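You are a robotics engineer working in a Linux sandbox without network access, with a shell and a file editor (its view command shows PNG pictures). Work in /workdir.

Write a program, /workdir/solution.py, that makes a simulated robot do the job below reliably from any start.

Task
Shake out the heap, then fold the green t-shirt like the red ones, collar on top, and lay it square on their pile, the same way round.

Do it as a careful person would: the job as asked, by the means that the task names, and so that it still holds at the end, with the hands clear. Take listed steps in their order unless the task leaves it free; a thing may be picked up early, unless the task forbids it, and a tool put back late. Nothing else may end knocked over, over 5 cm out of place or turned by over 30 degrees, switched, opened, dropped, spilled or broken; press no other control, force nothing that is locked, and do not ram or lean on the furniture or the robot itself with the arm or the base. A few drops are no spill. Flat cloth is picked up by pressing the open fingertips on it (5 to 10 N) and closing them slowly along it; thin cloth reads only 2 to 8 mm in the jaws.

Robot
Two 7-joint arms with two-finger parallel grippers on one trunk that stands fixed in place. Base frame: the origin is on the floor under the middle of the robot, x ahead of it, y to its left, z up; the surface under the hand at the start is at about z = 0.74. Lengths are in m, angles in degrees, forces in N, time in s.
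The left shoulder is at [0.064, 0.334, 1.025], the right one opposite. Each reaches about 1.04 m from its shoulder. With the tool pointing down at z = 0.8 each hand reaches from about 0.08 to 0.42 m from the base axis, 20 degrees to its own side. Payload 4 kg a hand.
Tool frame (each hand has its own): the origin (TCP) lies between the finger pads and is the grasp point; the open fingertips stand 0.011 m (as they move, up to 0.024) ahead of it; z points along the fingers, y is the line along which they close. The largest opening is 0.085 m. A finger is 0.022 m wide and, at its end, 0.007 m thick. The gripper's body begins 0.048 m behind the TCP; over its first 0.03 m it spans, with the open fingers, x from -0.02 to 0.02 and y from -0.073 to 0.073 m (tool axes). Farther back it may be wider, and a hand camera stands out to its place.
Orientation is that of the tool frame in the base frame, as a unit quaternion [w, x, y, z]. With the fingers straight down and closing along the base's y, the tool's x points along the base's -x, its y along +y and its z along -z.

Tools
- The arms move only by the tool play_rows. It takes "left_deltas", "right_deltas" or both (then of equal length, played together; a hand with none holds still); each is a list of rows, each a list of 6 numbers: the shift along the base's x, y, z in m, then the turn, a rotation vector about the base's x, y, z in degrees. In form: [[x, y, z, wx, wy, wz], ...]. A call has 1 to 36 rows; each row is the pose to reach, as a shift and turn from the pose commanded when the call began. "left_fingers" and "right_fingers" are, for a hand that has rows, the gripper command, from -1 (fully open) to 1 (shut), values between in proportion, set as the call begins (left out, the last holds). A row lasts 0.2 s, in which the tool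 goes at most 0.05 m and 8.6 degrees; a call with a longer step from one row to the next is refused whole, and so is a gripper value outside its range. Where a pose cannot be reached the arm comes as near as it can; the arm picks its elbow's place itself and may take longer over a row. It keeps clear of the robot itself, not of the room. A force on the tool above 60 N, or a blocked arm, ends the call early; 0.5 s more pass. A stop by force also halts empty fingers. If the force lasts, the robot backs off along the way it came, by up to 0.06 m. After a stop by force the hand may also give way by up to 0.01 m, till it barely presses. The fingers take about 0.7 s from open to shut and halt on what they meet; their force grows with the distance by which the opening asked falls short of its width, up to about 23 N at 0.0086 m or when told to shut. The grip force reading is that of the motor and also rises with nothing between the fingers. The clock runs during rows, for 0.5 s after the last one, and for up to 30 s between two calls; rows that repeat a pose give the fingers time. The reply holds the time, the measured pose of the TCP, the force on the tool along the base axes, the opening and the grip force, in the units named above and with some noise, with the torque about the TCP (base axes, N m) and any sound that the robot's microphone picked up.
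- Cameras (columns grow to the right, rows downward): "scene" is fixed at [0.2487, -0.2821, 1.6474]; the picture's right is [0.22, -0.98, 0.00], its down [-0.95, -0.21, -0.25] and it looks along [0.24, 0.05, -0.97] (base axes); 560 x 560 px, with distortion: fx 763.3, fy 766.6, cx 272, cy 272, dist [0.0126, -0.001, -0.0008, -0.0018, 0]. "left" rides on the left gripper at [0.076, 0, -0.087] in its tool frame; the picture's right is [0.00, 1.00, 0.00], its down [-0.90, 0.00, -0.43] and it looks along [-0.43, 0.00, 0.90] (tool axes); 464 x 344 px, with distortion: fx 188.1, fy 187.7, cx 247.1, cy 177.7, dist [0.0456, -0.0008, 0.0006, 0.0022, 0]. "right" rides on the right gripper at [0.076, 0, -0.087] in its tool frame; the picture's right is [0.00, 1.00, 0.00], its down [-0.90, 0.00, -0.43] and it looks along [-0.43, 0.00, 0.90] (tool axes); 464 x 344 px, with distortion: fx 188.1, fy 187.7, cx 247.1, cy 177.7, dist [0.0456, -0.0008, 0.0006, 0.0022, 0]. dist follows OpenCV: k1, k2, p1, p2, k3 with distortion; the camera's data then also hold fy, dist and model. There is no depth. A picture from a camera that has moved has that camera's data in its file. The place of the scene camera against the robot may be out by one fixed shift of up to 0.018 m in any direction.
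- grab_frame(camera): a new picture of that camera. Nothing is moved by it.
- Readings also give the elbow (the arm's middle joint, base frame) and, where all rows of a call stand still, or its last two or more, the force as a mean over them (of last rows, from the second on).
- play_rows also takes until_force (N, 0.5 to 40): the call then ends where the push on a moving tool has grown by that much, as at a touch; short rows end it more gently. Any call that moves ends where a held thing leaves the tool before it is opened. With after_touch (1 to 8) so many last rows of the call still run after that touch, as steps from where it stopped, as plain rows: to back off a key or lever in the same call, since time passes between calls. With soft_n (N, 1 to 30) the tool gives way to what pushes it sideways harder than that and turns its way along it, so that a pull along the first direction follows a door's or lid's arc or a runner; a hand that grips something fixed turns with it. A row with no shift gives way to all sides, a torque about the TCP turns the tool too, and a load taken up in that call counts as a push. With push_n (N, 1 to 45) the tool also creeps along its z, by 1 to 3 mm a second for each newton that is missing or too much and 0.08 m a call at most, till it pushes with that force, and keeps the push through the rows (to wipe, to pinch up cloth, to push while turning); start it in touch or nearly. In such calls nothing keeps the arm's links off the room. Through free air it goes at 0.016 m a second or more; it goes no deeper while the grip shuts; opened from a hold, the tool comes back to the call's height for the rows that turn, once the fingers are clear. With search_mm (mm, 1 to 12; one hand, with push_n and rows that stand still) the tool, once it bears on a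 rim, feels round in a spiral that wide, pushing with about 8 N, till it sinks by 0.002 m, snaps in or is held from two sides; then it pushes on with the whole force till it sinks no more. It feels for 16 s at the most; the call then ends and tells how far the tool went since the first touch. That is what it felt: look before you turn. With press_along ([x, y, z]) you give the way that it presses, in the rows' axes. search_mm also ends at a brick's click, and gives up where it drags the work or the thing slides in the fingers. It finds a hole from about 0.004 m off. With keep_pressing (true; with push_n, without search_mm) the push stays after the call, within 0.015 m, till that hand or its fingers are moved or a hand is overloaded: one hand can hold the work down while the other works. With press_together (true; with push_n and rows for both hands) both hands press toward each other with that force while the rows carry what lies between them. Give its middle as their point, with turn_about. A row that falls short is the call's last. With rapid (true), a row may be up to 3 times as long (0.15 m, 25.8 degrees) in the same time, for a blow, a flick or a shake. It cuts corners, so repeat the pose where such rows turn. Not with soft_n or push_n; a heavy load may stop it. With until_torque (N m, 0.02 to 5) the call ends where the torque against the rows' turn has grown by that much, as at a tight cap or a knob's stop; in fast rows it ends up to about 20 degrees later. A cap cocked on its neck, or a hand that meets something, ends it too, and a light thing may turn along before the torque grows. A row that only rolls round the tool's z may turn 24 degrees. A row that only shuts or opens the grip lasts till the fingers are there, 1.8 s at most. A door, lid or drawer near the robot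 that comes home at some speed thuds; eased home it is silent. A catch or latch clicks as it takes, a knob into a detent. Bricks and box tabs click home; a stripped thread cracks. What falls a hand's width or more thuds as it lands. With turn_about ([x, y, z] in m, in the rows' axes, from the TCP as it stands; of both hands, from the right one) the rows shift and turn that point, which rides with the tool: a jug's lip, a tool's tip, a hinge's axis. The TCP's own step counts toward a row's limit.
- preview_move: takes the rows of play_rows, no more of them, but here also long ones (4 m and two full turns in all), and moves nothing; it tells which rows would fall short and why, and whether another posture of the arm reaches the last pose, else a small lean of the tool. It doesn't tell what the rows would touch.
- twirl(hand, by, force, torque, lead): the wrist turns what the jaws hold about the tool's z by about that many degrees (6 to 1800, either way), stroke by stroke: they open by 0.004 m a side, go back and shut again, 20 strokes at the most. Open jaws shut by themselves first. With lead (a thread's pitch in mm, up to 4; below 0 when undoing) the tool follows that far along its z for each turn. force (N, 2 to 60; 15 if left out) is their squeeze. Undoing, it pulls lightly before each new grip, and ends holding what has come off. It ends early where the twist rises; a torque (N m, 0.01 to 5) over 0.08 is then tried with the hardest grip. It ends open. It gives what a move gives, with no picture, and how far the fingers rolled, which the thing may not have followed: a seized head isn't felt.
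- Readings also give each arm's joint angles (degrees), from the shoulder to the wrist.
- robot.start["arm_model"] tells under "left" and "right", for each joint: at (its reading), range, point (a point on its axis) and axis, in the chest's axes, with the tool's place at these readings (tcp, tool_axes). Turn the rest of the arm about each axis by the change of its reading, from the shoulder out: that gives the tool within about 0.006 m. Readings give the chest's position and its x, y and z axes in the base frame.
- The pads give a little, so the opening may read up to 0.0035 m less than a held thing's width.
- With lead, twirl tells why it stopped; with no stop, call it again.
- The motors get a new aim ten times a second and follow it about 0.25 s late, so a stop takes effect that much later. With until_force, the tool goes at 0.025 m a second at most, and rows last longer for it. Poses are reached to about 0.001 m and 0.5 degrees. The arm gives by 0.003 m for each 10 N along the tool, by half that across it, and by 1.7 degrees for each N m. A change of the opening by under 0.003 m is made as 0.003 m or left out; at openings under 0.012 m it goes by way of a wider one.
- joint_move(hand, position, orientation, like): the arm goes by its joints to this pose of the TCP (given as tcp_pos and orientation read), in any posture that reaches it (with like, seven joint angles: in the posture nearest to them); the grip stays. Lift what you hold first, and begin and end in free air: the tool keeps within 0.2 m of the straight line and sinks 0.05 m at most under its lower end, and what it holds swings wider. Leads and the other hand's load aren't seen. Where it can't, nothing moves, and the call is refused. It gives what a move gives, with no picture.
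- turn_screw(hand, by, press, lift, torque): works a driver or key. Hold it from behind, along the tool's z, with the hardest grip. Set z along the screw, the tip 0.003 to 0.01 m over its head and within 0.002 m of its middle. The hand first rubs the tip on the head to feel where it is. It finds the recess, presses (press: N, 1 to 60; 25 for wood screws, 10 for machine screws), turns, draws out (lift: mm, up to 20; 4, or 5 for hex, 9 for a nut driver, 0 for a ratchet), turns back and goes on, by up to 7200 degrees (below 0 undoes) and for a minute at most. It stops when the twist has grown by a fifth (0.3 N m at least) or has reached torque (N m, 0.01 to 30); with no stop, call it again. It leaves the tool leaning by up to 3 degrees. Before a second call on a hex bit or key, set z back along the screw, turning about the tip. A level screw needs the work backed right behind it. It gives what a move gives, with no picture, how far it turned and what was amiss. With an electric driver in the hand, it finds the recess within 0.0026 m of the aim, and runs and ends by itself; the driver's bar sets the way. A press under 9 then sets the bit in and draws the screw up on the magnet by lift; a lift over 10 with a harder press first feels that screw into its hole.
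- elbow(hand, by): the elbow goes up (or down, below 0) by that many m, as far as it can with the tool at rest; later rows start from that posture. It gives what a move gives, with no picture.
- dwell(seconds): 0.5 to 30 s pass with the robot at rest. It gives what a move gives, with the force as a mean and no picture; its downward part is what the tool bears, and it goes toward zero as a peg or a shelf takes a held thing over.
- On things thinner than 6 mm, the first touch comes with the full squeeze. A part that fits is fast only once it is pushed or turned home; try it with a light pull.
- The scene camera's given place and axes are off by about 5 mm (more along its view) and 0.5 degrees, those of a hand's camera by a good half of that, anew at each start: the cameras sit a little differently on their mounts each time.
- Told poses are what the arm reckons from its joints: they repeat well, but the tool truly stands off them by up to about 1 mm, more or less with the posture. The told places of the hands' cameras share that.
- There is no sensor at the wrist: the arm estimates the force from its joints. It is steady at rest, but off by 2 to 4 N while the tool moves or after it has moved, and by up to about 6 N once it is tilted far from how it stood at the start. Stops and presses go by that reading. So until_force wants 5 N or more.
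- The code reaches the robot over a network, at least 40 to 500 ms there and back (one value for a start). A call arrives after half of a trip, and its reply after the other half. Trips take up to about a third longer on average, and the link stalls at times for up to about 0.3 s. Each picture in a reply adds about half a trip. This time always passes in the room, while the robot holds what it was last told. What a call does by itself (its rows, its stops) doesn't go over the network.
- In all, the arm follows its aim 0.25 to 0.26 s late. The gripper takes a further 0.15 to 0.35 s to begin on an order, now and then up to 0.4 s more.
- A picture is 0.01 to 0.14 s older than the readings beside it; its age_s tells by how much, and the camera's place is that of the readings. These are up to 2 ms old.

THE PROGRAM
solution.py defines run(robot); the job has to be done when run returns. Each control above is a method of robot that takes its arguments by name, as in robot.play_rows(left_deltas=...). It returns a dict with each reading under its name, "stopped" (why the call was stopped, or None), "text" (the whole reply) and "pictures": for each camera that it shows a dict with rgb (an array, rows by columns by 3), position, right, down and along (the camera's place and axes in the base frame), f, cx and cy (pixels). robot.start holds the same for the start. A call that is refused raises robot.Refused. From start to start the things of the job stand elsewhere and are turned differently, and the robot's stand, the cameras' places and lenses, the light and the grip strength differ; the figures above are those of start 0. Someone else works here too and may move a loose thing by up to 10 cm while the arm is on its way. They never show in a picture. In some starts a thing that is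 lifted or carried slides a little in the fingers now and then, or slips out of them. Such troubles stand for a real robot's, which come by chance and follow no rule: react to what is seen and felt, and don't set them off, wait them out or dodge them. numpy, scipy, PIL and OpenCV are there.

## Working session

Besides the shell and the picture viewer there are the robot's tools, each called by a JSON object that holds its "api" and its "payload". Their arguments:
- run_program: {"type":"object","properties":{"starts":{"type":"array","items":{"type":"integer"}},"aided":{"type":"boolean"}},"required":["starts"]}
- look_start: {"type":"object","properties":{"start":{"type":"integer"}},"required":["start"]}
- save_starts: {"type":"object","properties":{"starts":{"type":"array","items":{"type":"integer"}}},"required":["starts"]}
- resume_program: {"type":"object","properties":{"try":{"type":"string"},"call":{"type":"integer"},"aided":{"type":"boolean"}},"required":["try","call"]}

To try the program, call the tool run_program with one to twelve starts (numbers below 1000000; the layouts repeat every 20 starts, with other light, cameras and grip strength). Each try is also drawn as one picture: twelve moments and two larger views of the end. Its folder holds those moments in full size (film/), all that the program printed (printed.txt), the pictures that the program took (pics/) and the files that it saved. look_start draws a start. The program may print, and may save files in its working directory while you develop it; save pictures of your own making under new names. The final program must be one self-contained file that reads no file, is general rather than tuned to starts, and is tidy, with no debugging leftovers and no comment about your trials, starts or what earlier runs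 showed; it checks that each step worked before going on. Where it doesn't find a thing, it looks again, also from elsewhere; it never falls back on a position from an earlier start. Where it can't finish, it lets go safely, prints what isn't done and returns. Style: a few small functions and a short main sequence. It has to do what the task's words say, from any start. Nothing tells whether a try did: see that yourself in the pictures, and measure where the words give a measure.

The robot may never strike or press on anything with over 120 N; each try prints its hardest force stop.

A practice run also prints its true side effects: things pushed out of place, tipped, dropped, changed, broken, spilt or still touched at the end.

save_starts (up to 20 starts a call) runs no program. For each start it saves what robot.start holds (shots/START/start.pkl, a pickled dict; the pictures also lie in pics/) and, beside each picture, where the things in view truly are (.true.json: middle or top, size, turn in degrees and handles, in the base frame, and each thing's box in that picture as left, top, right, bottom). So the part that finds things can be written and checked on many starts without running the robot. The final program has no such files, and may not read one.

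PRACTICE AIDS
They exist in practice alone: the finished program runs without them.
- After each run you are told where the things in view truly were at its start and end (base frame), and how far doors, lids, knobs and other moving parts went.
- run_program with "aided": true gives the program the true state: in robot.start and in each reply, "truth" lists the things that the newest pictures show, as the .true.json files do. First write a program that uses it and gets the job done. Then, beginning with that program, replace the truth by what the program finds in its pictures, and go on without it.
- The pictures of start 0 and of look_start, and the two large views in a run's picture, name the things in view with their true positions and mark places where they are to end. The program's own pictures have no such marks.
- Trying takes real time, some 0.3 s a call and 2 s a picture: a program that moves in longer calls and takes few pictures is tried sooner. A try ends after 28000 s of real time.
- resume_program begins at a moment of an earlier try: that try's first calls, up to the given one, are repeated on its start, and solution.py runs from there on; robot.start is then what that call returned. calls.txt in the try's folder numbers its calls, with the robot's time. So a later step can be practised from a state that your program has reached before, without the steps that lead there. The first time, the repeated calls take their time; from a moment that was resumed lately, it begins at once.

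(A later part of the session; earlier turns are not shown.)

{"api": "run_program", "payload": {"starts": [0,1,2,3,4,5,6,7,8,9,10,11], "aided": true}}

```text
start 0: the program ran to its end; ended at 199 s after 83 calls; force stops 0; side effects: none; picture: runs/013_start0/film.png
truly, at the start (base frame, m): green t-shirt middle [0.492, -0.402, 0.77], its own corners (two of the hem, then the upper outer ends) [[0.562, -0.394, 0.742], [0.507, -0.401, 0.741], [0.455, -0.301, 0.741], [0.551, -0.478, 0.741]], the middle of its top edge [0.405, -0.376, 0.744], 20% lying open; folded red t-shirt middle [0.497, -0.013, 0.771], turned -83.0 degrees; folded red t-shirt middle [0.509, -0.004, 0.75], turned -86.0 degrees
truly, at the end (base frame, m): green t-shirt middle [0.511, -0.497, 0.746], its own corners (two of the hem, then the upper outer ends) [[0.756, -0.587, 0.745], [0.67, -0.29, 0.742], [0.323, -0.326, 0.747], [0.438, -0.659, 0.764]], the middle of its top edge [0.356, -0.557, 0.742], 85% lying open; label feeder middle [0.451, 0.26, 0.777], turned -90.0 degrees; folded red t-shirt middle [0.497, -0.013, 0.771], turned -83.0 degrees; folded red t-shirt middle [0.509, -0.004, 0.75], turned -86.0 degrees
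truly, parts that move: red mailer right inner wall turns from 90 (shut) to 0 (open) degrees: 0 at the start, 0 to 0 on the way, 0 at the end; red mailer right wall top turns from 90 (shut) to 0 (open) degrees: 0 at the start, 0 to 0 on the way, 0 at the end

start 1: the program ran to its end; ended at 352 s after 177 calls; force stops 0; side effects: none; picture: runs/013_start1/film.png
truly, at the start (base frame, m): green t-shirt middle [0.491, -0.403, 0.77], its own corners (two of the hem, then the upper outer ends) [[0.562, -0.395, 0.742], [0.507, -0.401, 0.741], [0.455, -0.301, 0.741], [0.551, -0.478, 0.741]], the middle of its top edge [0.405, -0.376, 0.744], 20% lying open; folded red t-shirt middle [0.429, 0.011, 0.771], turned -70.0 degrees; folded red t-shirt middle [0.437, 0.021, 0.75], turned -73.0 degrees; address label middle [0.408, 0.26, 0.815], turned -90.0 degrees; label feeder middle [0.451, 0.26, 0.777], turned -90.0 degrees
truly, at the end (base frame, m): green t-shirt middle [0.437, 0.023, 0.795], its own corners (two of the hem, then the upper outer ends) [[0.44, 0.121, 0.778], [0.481, -0.055, 0.792], [0.486, -0.018, 0.783], [0.544, 0.057, 0.772]], the middle of its top edge [0.551, 0.055, 0.76], 28% lying open; folded red t-shirt middle [0.429, 0.011, 0.771], turned -70.0 degrees; folded red t-shirt middle [0.437, 0.021, 0.75], turned -73.0 degrees; address label middle [0.408, 0.26, 0.815], turned -90.0 degrees; label feeder middle [0.451, 0.26, 0.777], turned -90.0 degrees
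truly, parts that move: red mailer right inner wall turns from 90 (shut) to 0 (open) degrees: 0 at the start, 0 to 0 on the way, 0 at the end; red mailer right wall top turns from 90 (shut) to 0 (open) degrees: 0 at the start, 0 to 0 on the way, 0 at the end

start 2: the program ran to its end; ended at 270 s after 121 calls; force stops 0; side effects: none; picture: runs/013_start2/film.png
truly, at the start (base frame, m): green t-shirt middle [0.559, -0.327, 0.77], its own corners (two of the hem, then the upper outer ends) [[0.488, -0.335, 0.742], [0.543, -0.329, 0.741], [0.595, -0.429, 0.741], [0.499, -0.252, 0.741]], the middle of its top edge [0.645, -0.354, 0.744], 20% lying open; folded red t-shirt middle [0.489, 0.053, 0.771], turned -90.0 degrees; folded red t-shirt middle [0.499, 0.055, 0.75], turned -93.0 degrees; address label middle [0.458, 0.31, 0.815], turned -90.0 degrees; label feeder middle [0.501, 0.31, 0.777], turned -90.0 degrees; shirt basket middle [0.844, 0.08, 0.782], turned -83.0 degrees
truly, at the end (base frame, m): green t-shirt middle [0.561, -0.504, 0.756], its own corners (two of the hem, then the upper outer ends) [[0.578, -0.266, 0.742], [0.51, -0.395, 0.742], [0.579, -0.605, 0.774], [0.493, -0.563, 0.741]], the middle of its top edge [0.572, -0.573, 0.791], 37% lying open; folded red t-shirt middle [0.489, 0.053, 0.771], turned -90.0 degrees; folded red t-shirt middle [0.499, 0.055, 0.75], turned -93.0 degrees

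start 3: the program ran to its end; ended at 202 s after 97 calls; force stops 0; side effects: none; picture: runs/013_start3/film.png
truly, at the start (base frame, m): green t-shirt middle [0.491, -0.303, 0.77], its own corners (two of the hem, then the upper outer ends) [[0.562, -0.295, 0.742], [0.507, -0.301, 0.741], [0.455, -0.201, 0.741], [0.551, -0.378, 0.741]], the middle of its top edge [0.405, -0.276, 0.744], 20% lying open; folded red t-shirt middle [0.46, 0.074, 0.771], turned -97.0 degrees; folded red t-shirt middle [0.47, 0.071, 0.75], turned -99.0 degrees
truly, at the end (base frame, m): green t-shirt middle [0.573, -0.46, 0.754], its own corners (two of the hem, then the upper outer ends) [[0.613, -0.609, 0.774], [0.607, -0.551, 0.742], [0.617, -0.24, 0.745], [0.451, -0.535, 0.742]], the middle of its top edge [0.566, -0.306, 0.742], 35% lying open; folded red t-shirt middle [0.46, 0.074, 0.771], turned -97.0 degrees; folded red t-shirt middle [0.47, 0.071, 0.75], turned -99.0 degrees; label feeder middle [0.451, 0.36, 0.777], turned -90.0 degrees

start 4: the program ran to its end; ended at 264 s after 116 calls; force stops 0; side effects: none; picture: runs/013_start4/film.png
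truly, at the start (base frame, m): green t-shirt middle [0.609, -0.427, 0.77], its own corners (two of the hem, then the upper outer ends) [[0.538, -0.435, 0.742], [0.593, -0.429, 0.741], [0.645, -0.529, 0.741], [0.549, -0.352, 0.741]], the middle of its top edge [0.695, -0.454, 0.744], 20% lying open; folded red t-shirt middle [0.58, -0.047, 0.771], turned -62.0 degrees; folded red t-shirt middle [0.586, -0.043, 0.75], turned -64.0 degrees; address label middle [0.508, 0.21, 0.815], turned -90.0 degrees; label feeder middle [0.551, 0.21, 0.777], turned -90.0 degrees
truly, at the end (base frame, m): green t-shirt middle [0.536, -0.492, 0.75], its own corners (two of the hem, then the upper outer ends) [[0.37, -0.365, 0.742], [0.377, -0.642, 0.743], [0.604, -0.633, 0.765], [0.648, -0.257, 0.746]], the middle of its top edge [0.613, -0.505, 0.742], 64% lying open; address label middle [0.508, 0.21, 0.815], turned -90.0 degrees; label feeder middle [0.551, 0.21, 0.777], turned -90.0 degrees; folded red t-shirt middle [0.58, -0.047, 0.771], turned -62.0 degrees; folded red t-shirt middle [0.586, -0.043, 0.75], turned -64.0 degrees
truly, parts that move: red mailer right inner wall turns from 90 (shut) to 0 (open) degrees: 0 at the start, 0 to 0 on the way, 0 at the end; red mailer right wall top turns from 90 (shut) to 0 (open) degrees: 0 at the start, 0 to 0 on the way, 0 at the end; red mailer right front ear turns from 90 (shut) to 0 (open) degrees: -0 at the start, -0 to -0 on the way, -0 at the end; red mailer right outer wall turns from 90 (shut) to 0 (open) degrees: -0 at the start, -0 to -0 on the way, -0 at the end

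start 5: the program ran to its end; ended at 202 s after 89 calls; force stops 0; side effects: none; picture: runs/013_start5/film.png
truly, at the start (base frame, m): green t-shirt middle [0.559, -0.277, 0.77], its own corners (two of the hem, then the upper outer ends) [[0.488, -0.285, 0.742], [0.543, -0.279, 0.741], [0.595, -0.379, 0.741], [0.499, -0.202, 0.741]], the middle of its top edge [0.645, -0.304, 0.744], 20% lying open; folded red t-shirt middle [0.485, 0.101, 0.771], turned -75.0 degrees; folded red t-shirt middle [0.495, 0.113, 0.75], turned -78.0 degrees; address label middle [0.458, 0.36, 0.815], turned -90.0 degrees
truly, at the end (base frame, m): green t-shirt middle [0.52, -0.546, 0.751], its own corners (two of the hem, then the upper outer ends) [[0.738, -0.575, 0.764], [0.641, -0.323, 0.756], [0.322, -0.433, 0.747], [0.579, -0.679, 0.772]], the middle of its top edge [0.422, -0.627, 0.742], 67% lying open; folded red t-shirt middle [0.485, 0.101, 0.771], turned -75.0 degrees; folded red t-shirt middle [0.495, 0.113, 0.75], turned -78.0 degrees

start 6: the program ran to its end; ended at 329 s after 161 calls; force stops 0; side effects: none; picture: runs/013_start6/film.png
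truly, at the start (base frame, m): green t-shirt middle [0.609, -0.277, 0.77], its own corners (two of the hem, then the upper outer ends) [[0.538, -0.285, 0.742], [0.593, -0.279, 0.741], [0.645, -0.379, 0.741], [0.549, -0.202, 0.741]], the middle of its top edge [0.695, -0.304, 0.744], 20% lying open; folded red t-shirt middle [0.493, 0.029, 0.771], turned -65.0 degrees; folded red t-shirt middle [0.5, 0.035, 0.75], turned -68.0 degrees
truly, at the end (base frame, m): green t-shirt middle [0.493, 0.047, 0.783], its own corners (two of the hem, then the upper outer ends) [[0.479, 0.14, 0.761], [0.476, -0.002, 0.795], [0.597, -0.081, 0.75], [0.562, 0.139, 0.76]], the middle of its top edge [0.602, 0.115, 0.742], 43% lying open; folded red t-shirt middle [0.493, 0.029, 0.771], turned -65.0 degrees; folded red t-shirt middle [0.5, 0.035, 0.75], turned -68.0 degrees; address label middle [0.508, 0.36, 0.815], turned -90.0 degrees; label feeder middle [0.551, 0.36, 0.777], turned -90.0 degrees

start 7: the program ran to its end; ended at 247 s after 115 calls; force stops 0; side effects: none; picture: runs/013_start7/film.png
truly, at the start (base frame, m): green t-shirt middle [0.491, -0.403, 0.77], its own corners (two of the hem, then the upper outer ends) [[0.562, -0.395, 0.742], [0.507, -0.401, 0.741], [0.455, -0.301, 0.741], [0.551, -0.478, 0.741]], the middle of its top edge [0.405, -0.376, 0.744], 20% lying open; folded red t-shirt middle [0.408, 0.059, 0.771], turned -96.0 degrees; address label middle [0.408, 0.26, 0.815], turned -90.0 degrees; label feeder middle [0.451, 0.26, 0.777], turned -90.0 degrees
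truly, at the end (base frame, m): green t-shirt middle [0.563, -0.484, 0.751], its own corners (two of the hem, then the upper outer ends) [[0.519, -0.455, 0.761], [0.604, -0.728, 0.749], [0.391, -0.594, 0.741], [0.648, -0.256, 0.753]], the middle of its top edge [0.484, -0.357, 0.742], 55% lying open; folded red t-shirt middle [0.408, 0.059, 0.771], turned -96.0 degrees; folded red t-shirt middle [0.418, 0.056, 0.75], turned -98.0 degrees; label feeder middle [0.451, 0.26, 0.777], turned -90.0 degrees
truly, parts that move: red mailer right inner wall turns from 90 (shut) to 0 (open) degrees: 0 at the start, 0 to 0 on the way, 0 at the end; red mailer right wall top turns from 90 (shut) to 0 (open) degrees: 0 at the start, 0 to 0 on the way, 0 at the end

start 8: the program ran to its end; ended at 218 s after 95 calls; force stops 0; side effects: none; picture: runs/013_start8/film.png
truly, at the start (base frame, m): green t-shirt middle [0.492, -0.302, 0.77], its own corners (two of the hem, then the upper outer ends) [[0.562, -0.294, 0.742], [0.507, -0.301, 0.741], [0.455, -0.201, 0.741], [0.551, -0.378, 0.741]], the middle of its top edge [0.405, -0.276, 0.744], 20% lying open; folded red t-shirt middle [0.435, 0.06, 0.771], turned -100.0 degrees; folded red t-shirt middle [0.445, 0.057, 0.75], turned -102.0 degrees; address label middle [0.408, 0.36, 0.815], turned -90.0 degrees
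truly, at the end (base frame, m): green t-shirt middle [0.564, -0.467, 0.75], its own corners (two of the hem, then the upper outer ends) [[0.655, -0.254, 0.768], [0.474, -0.376, 0.747], [0.567, -0.678, 0.746], [0.439, -0.388, 0.746]], the middle of its top edge [0.476, -0.606, 0.742], 46% lying open; folded red t-shirt middle [0.435, 0.06, 0.771], turned -100.0 degrees; folded red t-shirt middle [0.445, 0.057, 0.75], turned -102.0 degrees; address label middle [0.408, 0.36, 0.815], turned -90.0 degrees; label feeder middle [0.451, 0.36, 0.777], turned -90.0 degrees

start 9: the program ran to its end; ended at 261 s after 118 calls; force stops 0; side effects: shirt is still touched; picture: runs/013_start9/film.png
truly, at the start (base frame, m): green t-shirt middle [0.509, -0.377, 0.77], its own corners (two of the hem, then the upper outer ends) [[0.438, -0.385, 0.742], [0.493, -0.379, 0.741], [0.545, -0.479, 0.741], [0.449, -0.302, 0.741]], the middle of its top edge [0.595, -0.404, 0.744], 20% lying open; folded red t-shirt middle [0.377, -0.014, 0.771], turned -65.0 degrees; folded red t-shirt middle [0.385, -0.008, 0.75], turned -68.0 degrees; shirt basket middle [0.801, -0.035, 0.782], turned -76.0 degrees; label feeder middle [0.451, 0.26, 0.777], turned -90.0 degrees
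truly, at the end (base frame, m): green t-shirt middle [0.479, -0.538, 0.754], its own corners (two of the hem, then the upper outer ends) [[0.365, -0.451, 0.742], [0.441, -0.627, 0.766], [0.519, -0.574, 0.747], [0.452, -0.516, 0.749]], the middle of its top edge [0.358, -0.591, 0.742], 26% lying open; folded red t-shirt middle [0.377, -0.014, 0.771], turned -65.0 degrees
truly, parts that move: red mailer right inner wall turns from 90 (shut) to 0 (open) degrees: 0 at the start, 0 to 0 on the way, 0 at the end; red mailer right wall top turns from 90 (shut) to 0 (open) degrees: 0 at the start, 0 to 0 on the way, 0 at the end

start 10: the program ran to its end; ended at 283 s after 125 calls; force stops 0; side effects: shirt is still touched; picture: runs/013_start10/film.png
truly, at the start (base frame, m): green t-shirt middle [0.509, -0.377, 0.77], its own corners (two of the hem, then the upper outer ends) [[0.438, -0.385, 0.742], [0.493, -0.379, 0.741], [0.545, -0.479, 0.741], [0.449, -0.302, 0.741]], the middle of its top edge [0.595, -0.404, 0.744], 20% lying open; folded red t-shirt middle [0.465, -0.105, 0.771], turned -99.0 degrees; folded red t-shirt middle [0.475, -0.108, 0.75], turned -102.0 degrees; address label middle [0.408, 0.26, 0.815], turned -90.0 degrees; label feeder middle [0.451, 0.26, 0.777], turned -90.0 degrees
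truly, at the end (base frame, m): green t-shirt middle [0.557, -0.498, 0.751], its own corners (two of the hem, then the upper outer ends) [[0.661, -0.352, 0.77], [0.761, -0.492, 0.741], [0.528, -0.569, 0.754], [0.47, -0.496, 0.77]], the middle of its top edge [0.393, -0.589, 0.743], 45% lying open; folded red t-shirt middle [0.465, -0.105, 0.771], turned -99.0 degrees; folded red t-shirt middle [0.475, -0.108, 0.75], turned -102.0 degrees; shirt basket middle [0.799, -0.014, 0.782], turned -91.0 degrees
truly, parts that move: red mailer right inner wall turns from 90 (shut) to 0 (open) degrees: 0 at the start, 0 to 0 on the way, 0 at the end; red mailer right wall top turns from 90 (shut) to 0 (open) degrees: 0 at the start, 0 to 0 on the way, 0 at the end

start 11: the program ran to its end; ended at 195 s after 92 calls; force stops 0; side effects: none; picture: runs/013_start11/film.png
truly, at the start (base frame, m): green t-shirt middle [0.492, -0.402, 0.77], its own corners (two of the hem, then the upper outer ends) [[0.562, -0.394, 0.742], [0.507, -0.401, 0.741], [0.455, -0.301, 0.741], [0.551, -0.478, 0.741]], the middle of its top edge [0.405, -0.376, 0.744], 20% lying open; folded red t-shirt middle [0.419, -0.084, 0.771], turned -69.0 degrees; folded red t-shirt middle [0.427, -0.076, 0.75], turned -72.0 degrees; address label middle [0.408, 0.26, 0.815], turned -90.0 degrees; label feeder middle [0.451, 0.26, 0.777], turned -90.0 degrees; shirt basket middle [0.83, 0.048, 0.782], turned -91.0 degrees
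truly, at the end (base frame, m): green t-shirt middle [0.583, -0.451, 0.751], its own corners (two of the hem, then the upper outer ends) [[0.58, -0.446, 0.771], [0.595, -0.706, 0.75], [0.622, -0.388, 0.763], [0.657, -0.264, 0.744]], the middle of its top edge [0.626, -0.309, 0.757], 38% lying open; label feeder middle [0.451, 0.26, 0.777], turned -90.0 degrees; folded red t-shirt middle [0.419, -0.084, 0.771], turned -69.0 degrees; folded red t-shirt middle [0.427, -0.076, 0.75], turned -72.0 degrees
truly, parts that move: red mailer right inner wall turns from 90 (shut) to 0 (open) degrees: 0 at the start, 0 to 0 on the way, 0 at the end; red mailer right wall top turns from 90 (shut) to 0 (open) degrees: 0 at the start, 0 to 0 on the way, 0 at the end
```

```bash
cd /workdir; for n in 0 1 2 3 4 5 6 7 8 9 10 11; do echo "== $n"; grep "^fit\|^strip\|^bundle\|MISHAP\|^end" runs/013_start$n/log.txt | sed 's/^fit m0/m/; s/ o0.* top/ top/; s/\[.*\]//; s/^\(strip 0.[0-9][0-9]\)[0-9]*/\1/' | cut -c1-60 | tr '\n' '|'; echo; done; TO=12 python dev/tv.py 0.5 013 0,2,3,4,5,7,8,11 survey strip
```

```text
== 0
m.16 top 0.01 hem 0.00 up 0 placed 0  54|strip 0.37|strip 0.26|strip 0.42|m.28 top 0.03 hem 0.00 up 0 placed 0  115|strip 0.39|m.42 top 0.89 hem 0.00 up 1 placed 0  44|m.54 top 0.34 hem 0.90 up 1 placed 0  17|
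== 1
m.16 top 0.00 hem 0.00 up 0 placed 0  55|strip 0.42|m.43 top 0.00 hem 0.93 up 0 placed 0  174|m.40 top 0.10 hem 0.82 up 0 placed 1  23|m.54 top 0.89 hem 0.29 up 0 placed 0  31|m.70 top 0.94 hem 0.96 up 0 placed 0  23|m.71 top 0.93 hem 0.94 up 0 placed 1  24|strip |bundle |end t=351.5 real=2190 | l |
== 2
m.16 top 0.00 hem 0.00 up 0 placed 0  9|strip 0.46|m.31 top 0.57 hem 0.00 up 0 placed 0  39|strip 0.38|strip 0.36|strip 0.37|m.22 top 0.00 hem 0.00 up 0 placed 0  206|strip 0.41|strip 0.36|strip 0.34|m.22 top 0.41 hem 0.00 up 0 placed 0  0|
== 3
m.15 top 0.00 hem 0.00 up 0 placed 0  61|strip 0.34|strip 0.38|strip 0.31|m.26 top 0.65 hem 0.00 up 0 placed 0  153|strip 0.36|strip 0.34|strip 0.34|m.19 top 0.33 hem 0.00 up 0 placed 0  253|
== 4
m.16 top 0.01 hem 0.00 up 0 placed 0  237|strip 0.39|m.28 top 0.00 hem 0.00 up 0 placed 0  147|strip 0.39|m.38 top 0.22 hem 0.13 up 0 placed 0  255|strip 0.41|m.24 top 0.45 hem 0.00 up 0 placed 0  15|strip 0.33|strip 0.41|strip 0.36|m.45 top 0.00 hem 0.90 up 1 placed 0  181|
== 5
m.16 top 0.00 hem 0.00 up 0 placed 0  11|strip 0.46|m.33 top 0.86 hem 0.00 up 0 placed 0  31|m.35 top 0.06 hem 0.16 up 0 placed 0  7|strip 0.47|m.26 top 0.01 hem 0.00 up 0 placed 0  110|strip 0.44|m.28 top 0.74 hem 0.00 up 0 placed 0  13|m.36 top 0.00 hem 0.51 up 1 placed 0  25|
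== 6
m.17 top 0.00 hem 0.00 up 0 placed 0  7|strip 0.42|m.34 top 0.00 hem 0.89 up 0 placed 0  168|m.49 top 0.61 hem 0.72 up 0 placed 1  22|m.55 top 0.89 hem 0.58 up 0 placed 1  28|m.59 top 0.93 hem 0.62 up 0 placed 1  29|strip |bundle |end t=327.6 real=2095 | l |
== 7
m.16 top 0.01 hem 0.00 up 0 placed 0  53|strip 0.37|strip 0.34|strip 0.39|m.46 top 0.00 hem 0.90 up 0 placed 0  181|m.66 top 0.80 hem 0.80 up 1 placed 1  27|strip 0.37|strip 0.37|strip 0.45|m.37 top 0.90 hem 0.00 up 0 placed 0  318|
== 8
m.15 top 0.12 hem 0.00 up 0 placed 0  211|strip 0.45|m.33 top 0.40 hem 0.00 up 0 placed 0  41|strip 0.39|strip 0.35|strip 0.35|m.27 top 0.00 hem 0.00 up 0 placed 0  116|strip 0.41|m.26 top 0.00 hem 0.00 up 0 placed 0  195|
== 9
m.16 top 0.11 hem 0.00 up 0 placed 0  27|strip 0.44|m.42 top 0.00 hem 0.87 up 0 placed 0  179|m.57 top 0.39 hem 0.84 up 0 placed 1  28|m.68 top 0.90 hem 0.96 up 0 placed 1  28|strip |bundle |MISHAP end the cloth is not in the fingers|
== 10
m.17 top 0.20 hem 0.00 up 0 placed 0  81|strip 0.46|m.39 top 0.76 hem 0.00 up 0 placed 0  38|m.51 top 0.00 hem 0.59 up 0 placed 0  11|m.66 top 0.95 hem 0.78 up 0 placed 1  29|strip |MISHAP end the cloth is not in the fingers|
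== 11
m.15 top 0.12 hem 0.00 up 0 placed 0  209|strip 0.43|m.24 top 0.14 hem 0.00 up 0 placed 0  102|strip 0.42|m.33 top 0.78 hem 0.00 up 1 placed 0  42|m.49 top 0.03 hem 0.93 up 1 placed 0  15|m.70 top 0.92 hem 0.90 up 1 placed 1  25|strip 0.42|m.19 top 0.00 hem 0.00 up 0 placed 0  303|
```

View /tmp/a.png

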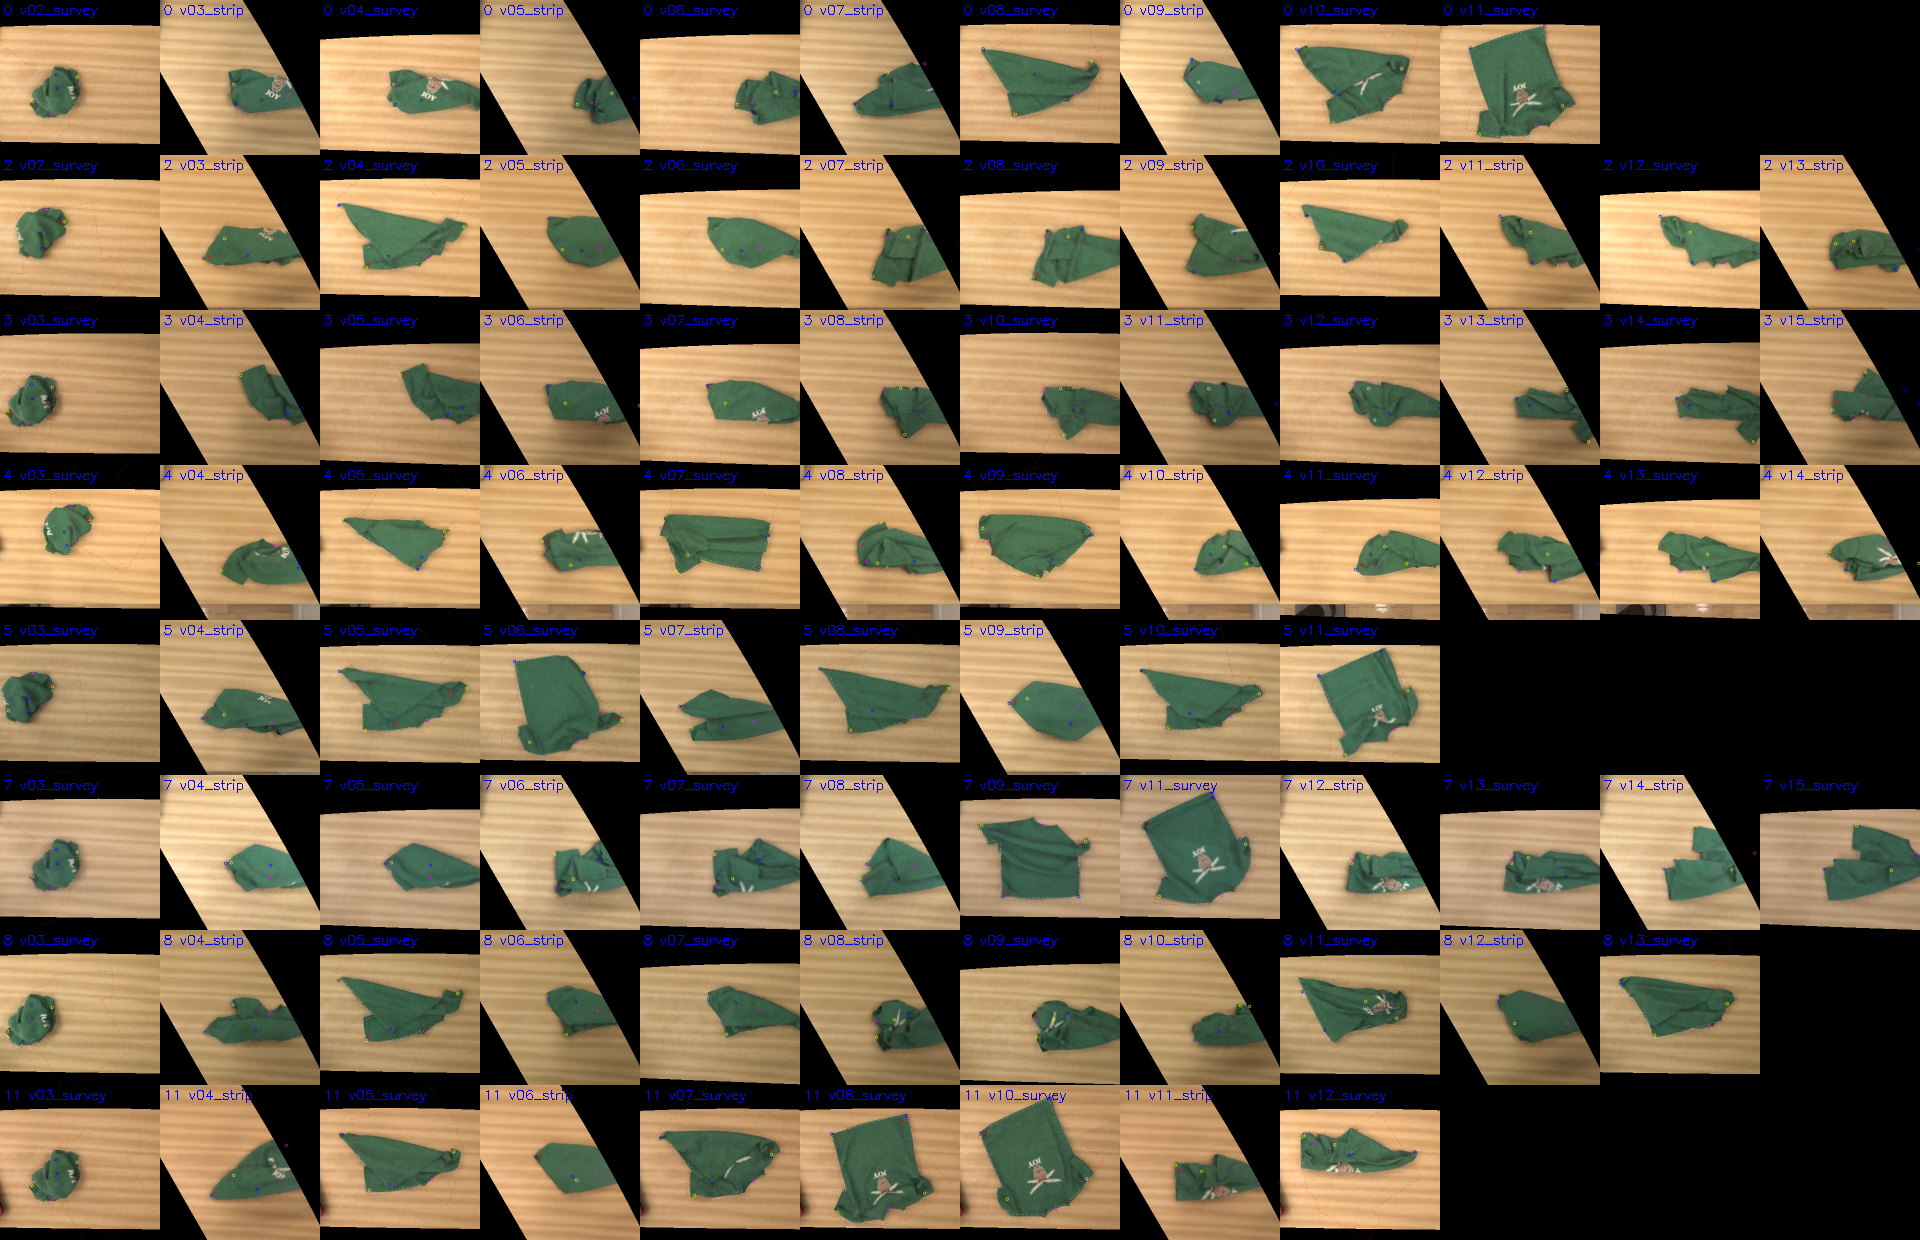

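```bash
cd /workdir; COLS=7 C0=300 C1=590 R0=110 R1=420 python dev/tv.py 0.95 013 1,9 survey; for n in 1 6 9 10; do echo == $n; grep "^beyond\|^strip \[\|^bundle" runs/013_start$n/log.txt; done
```

```text
== 1
beyond -1 [0.073 0.096 0.11  0.067 0.065 0.065 0.064 0.061]
beyond -1 [-0.023 -0.024 -0.026 -0.029 -0.019  0.017  0.05   0.01 ]
beyond -1 [-0.023 -0.023 -0.024 -0.024 -0.015 -0.013 -0.008 -0.014]
beyond 1 [0.071 0.095 0.097 0.064 0.065 0.064 0.064 0.06 ]
beyond 1 [-0.026 -0.029 -0.029 -0.026 -0.016  0.019  0.046  0.023]
beyond 1 [-0.026 -0.028 -0.028 -0.024 -0.021 -0.008  0.016 -0.003]
beyond 1 [-0.026 -0.028 -0.028 -0.024 -0.021 -0.015  0.011 -0.01 ]
beyond 1 [-0.026 -0.028 -0.028 -0.024 -0.021 -0.02  -0.015 -0.016]
strip [ 0.549 -0.476] 24.94390678405762 [0.402 0.157]
bundle [ 0.468 -0.511] 28.705953598022464 [0.225 0.185]
== 6
beyond -1 [0.059 0.074 0.071 0.063 0.064 0.065 0.064 0.063]
beyond -1 [-0.039 -0.035 -0.02   0.006  0.034  0.052  0.065 -0.072]
beyond -1 [-0.037 -0.023 -0.013  0.008  0.008  0.003 -0.017 -0.056]
beyond 1 [0.065 0.097 0.114 0.07  0.066 0.063 0.06  0.058]
beyond 1 [-0.025 -0.024 -0.024 -0.023 -0.022  0.013  0.044 -0.007]
beyond 1 [-0.025 -0.024 -0.023 -0.022 -0.022 -0.018  0.016 -0.009]
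beyond 1 [-0.025 -0.024 -0.023 -0.023 -0.022 -0.017  0.014 -0.016]
beyond 1 [-0.025 -0.024 -0.023 -0.022 -0.022 -0.019  0.014 -0.016]
strip [ 0.577 -0.484] 35.900047302246094 [0.387 0.188]
bundle [ 0.518 -0.532] 26.053495407104492 [0.245 0.191]
== 9
beyond -1 [0.038 0.061 0.069 0.064 0.064 0.064 0.062 0.058]
beyond -1 [-0.022 -0.016 -0.031 -0.03  -0.004  0.024  0.05   0.029]
beyond -1 [-0.022 -0.015 -0.025 -0.023 -0.015 -0.005 -0.007  0.002]
beyond 1 [0.072 0.107 0.094 0.066 0.065 0.063 0.059 0.056]
beyond 1 [-0.038 -0.037 -0.036 -0.03  -0.02   0.013  0.045  0.038]
beyond 1 [-0.038 -0.036 -0.034 -0.027 -0.023 -0.017 -0.002 -0.012]
strip [ 0.549 -0.479] 24.92847442626953 [0.398 0.181]
bundle [ 0.452 -0.53 ] 24.537729263305664 [0.218 0.187]
== 10
beyond -1 [0.068 0.083 0.087 0.066 0.064 0.064 0.064 0.055]
beyond -1 [-0.026 -0.025 -0.026 -0.014  0.015  0.045  0.051  0.   ]
beyond -1 [-0.026 -0.024 -0.024 -0.014  0.011  0.021  0.021 -0.021]
beyond -1 [-0.026 -0.021 -0.014 -0.006  0.014  0.013  0.015 -0.025]
beyond -1 [-0.026 -0.02  -0.01  -0.006  0.009  0.005  0.006 -0.032]
beyond 1 [0.072 0.093 0.087 0.064 0.064 0.065 0.065 0.06 ]
beyond 1 [-0.024 -0.029 -0.023 -0.011  0.     0.037  0.071  0.037]
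beyond 1 [-0.024 -0.027 -0.02  -0.009 -0.003 -0.005 -0.011 -0.02 ]
strip [ 0.561 -0.499] 26.565050125122074 [0.388 0.19 ]
```

View /tmp/a.png

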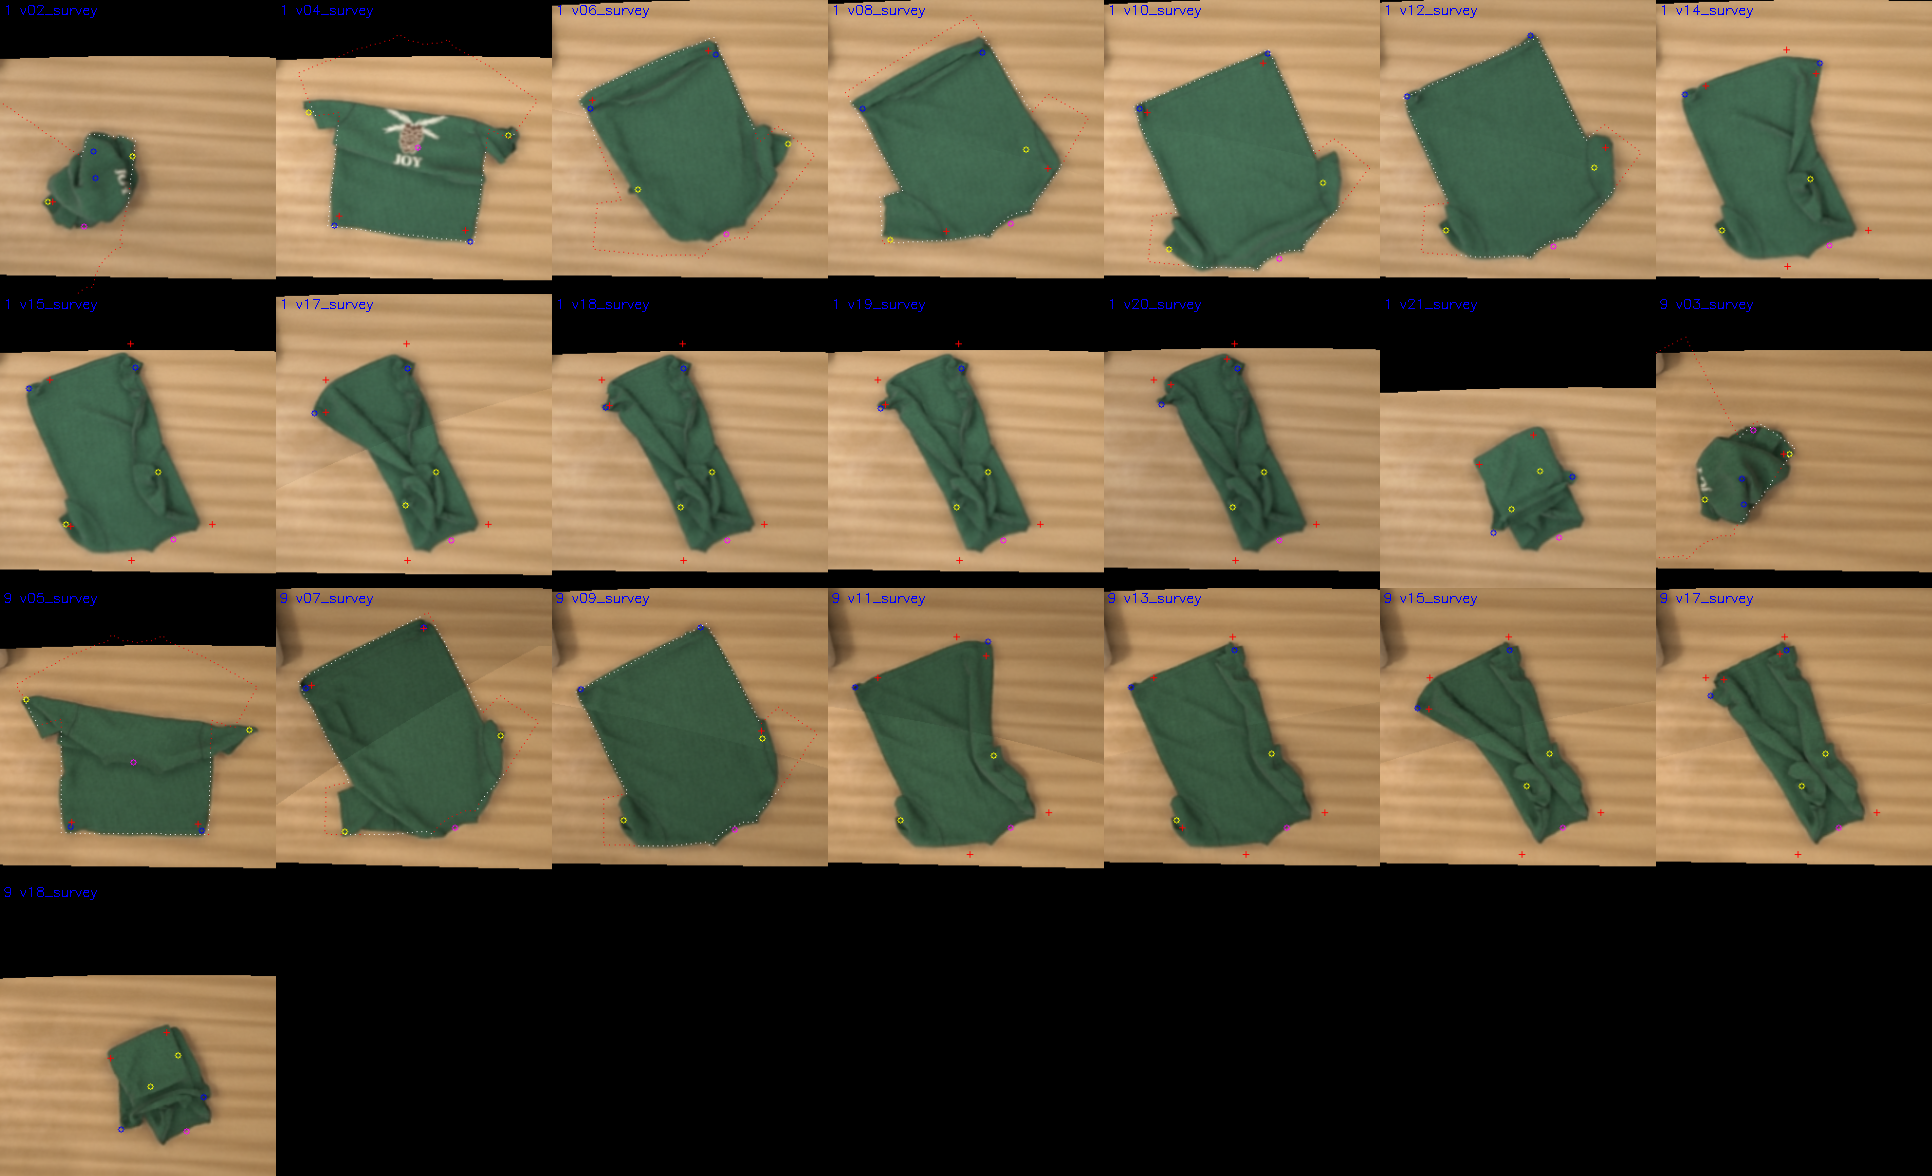

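```bash
cd /workdir; ls runs/013_start1/pics | grep png | tail -32 | tr '\n' ' '; cat dev/mont.py; python dev/mont.py 4 480 $(ls runs/013_start1/pics/*.png | tail -16); grep -A40 "^strip \[" runs/013_start1/log.txt | sed 's/ real=[0-9]*//' | cut -c1-200
```

```text
067_right.png 069_right.png 083_right.png 086_right.png 099_right.png 101_right.png 108_right.png 113_right.png 115_right.png 122_right.png 126_right.png 134_right.png 140_right.png 142_right.png 149_right.png 154_right.png 161_right.png 167_right.png 174_right.png 179_right.png 186_right.png 187_left.png 191_right.png 192_scene.png 198_scene.png 199_right.png 201_scene.png 203_scene.png 204_right.png 205_left.png 210_left.png 211_scene.png import sys,cv2,numpy as np,glob,os
def mont(files,out,cols=4,w=464):
    ims=[]
    for f in files:
        m=cv2.imread(f); s=min(w/m.shape[1],(w*344/464)/m.shape[0]) if not os.environ.get('SQ') else min(w/m.shape[1],w/m.shape[0])
        m=cv2.resize(m,None,fx=s,fy=s,interpolation=cv2.INTER_AREA if s<1 else cv2.INTER_CUBIC)
        c=np.zeros((int(w*344/464)+1 if not os.environ.get('SQ') else w+1,w+1,3),np.uint8); c[:m.shape[0],:m.shape[1]]=m
        p=f.split('/'); run=[x for x in p if 'start' in x]
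        cv2.putText(c,(run[0] if run else '')+' '+p[-1][:-4],(3,14),0,0.45,(255,0,0),1); ims.append(c)
    while len(ims)%cols: ims.append(np.zeros_like(ims[0]))
    cv2.imwrite(out,np.vstack([np.hstack(ims[i:i+cols]) for i in range(0,len(ims),cols)]))
if __name__=='__main__':
    mont([f for f in sys.argv[3:] if '/000_' not in f],'/tmp/a.png',int(sys.argv[1]),int(sys.argv[2]))
strip [ 0.549 -0.476] 24.94390678405762 [0.402 0.157]
pressed t=309.0 | l [0.691, -0.339, 0.011, 115.0, 22.0, -48.0] gap 0.0365 F [-0.2, 1.2, 0.6] | r [0.745, -0.457, 0.005, 115.0, 3.0, -1.0] gap 0.0367 F [-2.9, -0.2, 4.6]
shut t=311.1 | l [0.692, -0.341, 0.011, 115.0, 23.0, -48.0] gap 0.0032 F [-3.0, 3.2, 6.2] | r [0.745, -0.458, 0.005, 115.0, 3.0, -1.0] gap 0.0024 F [-2.4, -0.5, 6.7]
halved t=314.2 | l [0.41, -0.47, 0.013, 115.0, 16.0, -34.0] gap 0.0032 F [2.2, 3.4, 6.1] | r [0.464, -0.587, 0.011, 115.0, 0.0, -0.0] gap 0.0024 F [0.3, 1.3, 3.0]
  move ['left', 'right'] speed 1.0 miss 0.015 None [[71.3, 64.5, 13.3, 47.4, -17.2, 33.0, 6.9], [-41.7, 35.9, -14.2, 96.1, 11.0, 49.2, -42.3]] 
view v21_survey.png t=322.9
   truth [[0.378, -0.438, 0.742], [0.496, -0.604, 0.742], [0.508, -0.536, 0.759], [0.427, -0.475, 0.749]] [0.368, -0.575, 0.742] 0.27 0.786 [[0.335, -0.501, 0.743], [0.386, -0.628, 0.742], [0.597, -0.
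bundle [ 0.468 -0.511] 28.705953598022464 [0.225 0.185]
pressed t=329.7 | l [0.521, -0.408, 0.009, 118.0, 17.0, -32.0] gap 0.0400 F [1.3, 3.3, -2.4] | r [0.584, -0.522, 0.01, 119.0, -0.0, 0.0] gap 0.0405 F [-2.5, 0.1, 2.7]
shut t=331.8 | l [0.522, -0.41, 0.006, 118.0, 18.0, -32.0] gap 0.0043 F [-1.7, 5.0, 6.7] | r [0.584, -0.523, 0.009, 119.0, -0.0, -0.0] gap 0.0067 F [-3.6, -0.6, 6.9]
hung t=334.8 | l [0.435, -0.452, 0.296, 119.0, 22.0, -40.0] gap 0.0043 F [0.6, -0.9, -1.2] | r [0.499, -0.566, 0.299, 119.0, -0.0, 0.0] gap 0.0067 F [-1.6, -0.6, -0.6]
   truth [[0.427, -0.44, 0.889], [0.508, -0.594, 0.903], [0.475, -0.572, 0.902], [0.433, -0.462, 0.882]] [0.488, -0.5, 0.8] 0.1 1.06 [[0.387, -0.485, 0.901], [0.449, -0.613, 0.922], [0.512, -0.588, 1.
laid t=342.3 | l [0.329, 0.051, 0.058, 109.0, 4.0, -11.0] gap 0.0035 F [2.4, 1.3, 1.0] | r [0.373, -0.073, 0.058, 110.0, -4.0, 11.0] gap 0.0067 F [-0.5, -0.1, -0.6]
  reset left [ 62.9  21.8  32.7  78.7 -12.   82.7 -20.7] [45.4, 20.3, 6.0, 78.0, -2.3, 81.4, -29.5]
view v22_end.png t=351.5
   truth [[0.44, 0.121, 0.778], [0.481, -0.055, 0.792], [0.486, -0.018, 0.783], [0.544, 0.057, 0.772]] [0.551, 0.055, 0.76] 0.28 0.821 [[0.32, 0.037, 0.799], [0.368, -0.099, 0.802], [0.588, 0.02, 0.75
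end t=351.5 | l [0.403, 0.024, 0.3, 170.0, 0.0, -0.0] gap 0.0348 F [0.9, 0.6, 0.5] | r [0.42, -0.549, 0.3, 150.0, -0.0, -0.0] gap 0.0348 F [-2.8, -0.7, -0.4]
```

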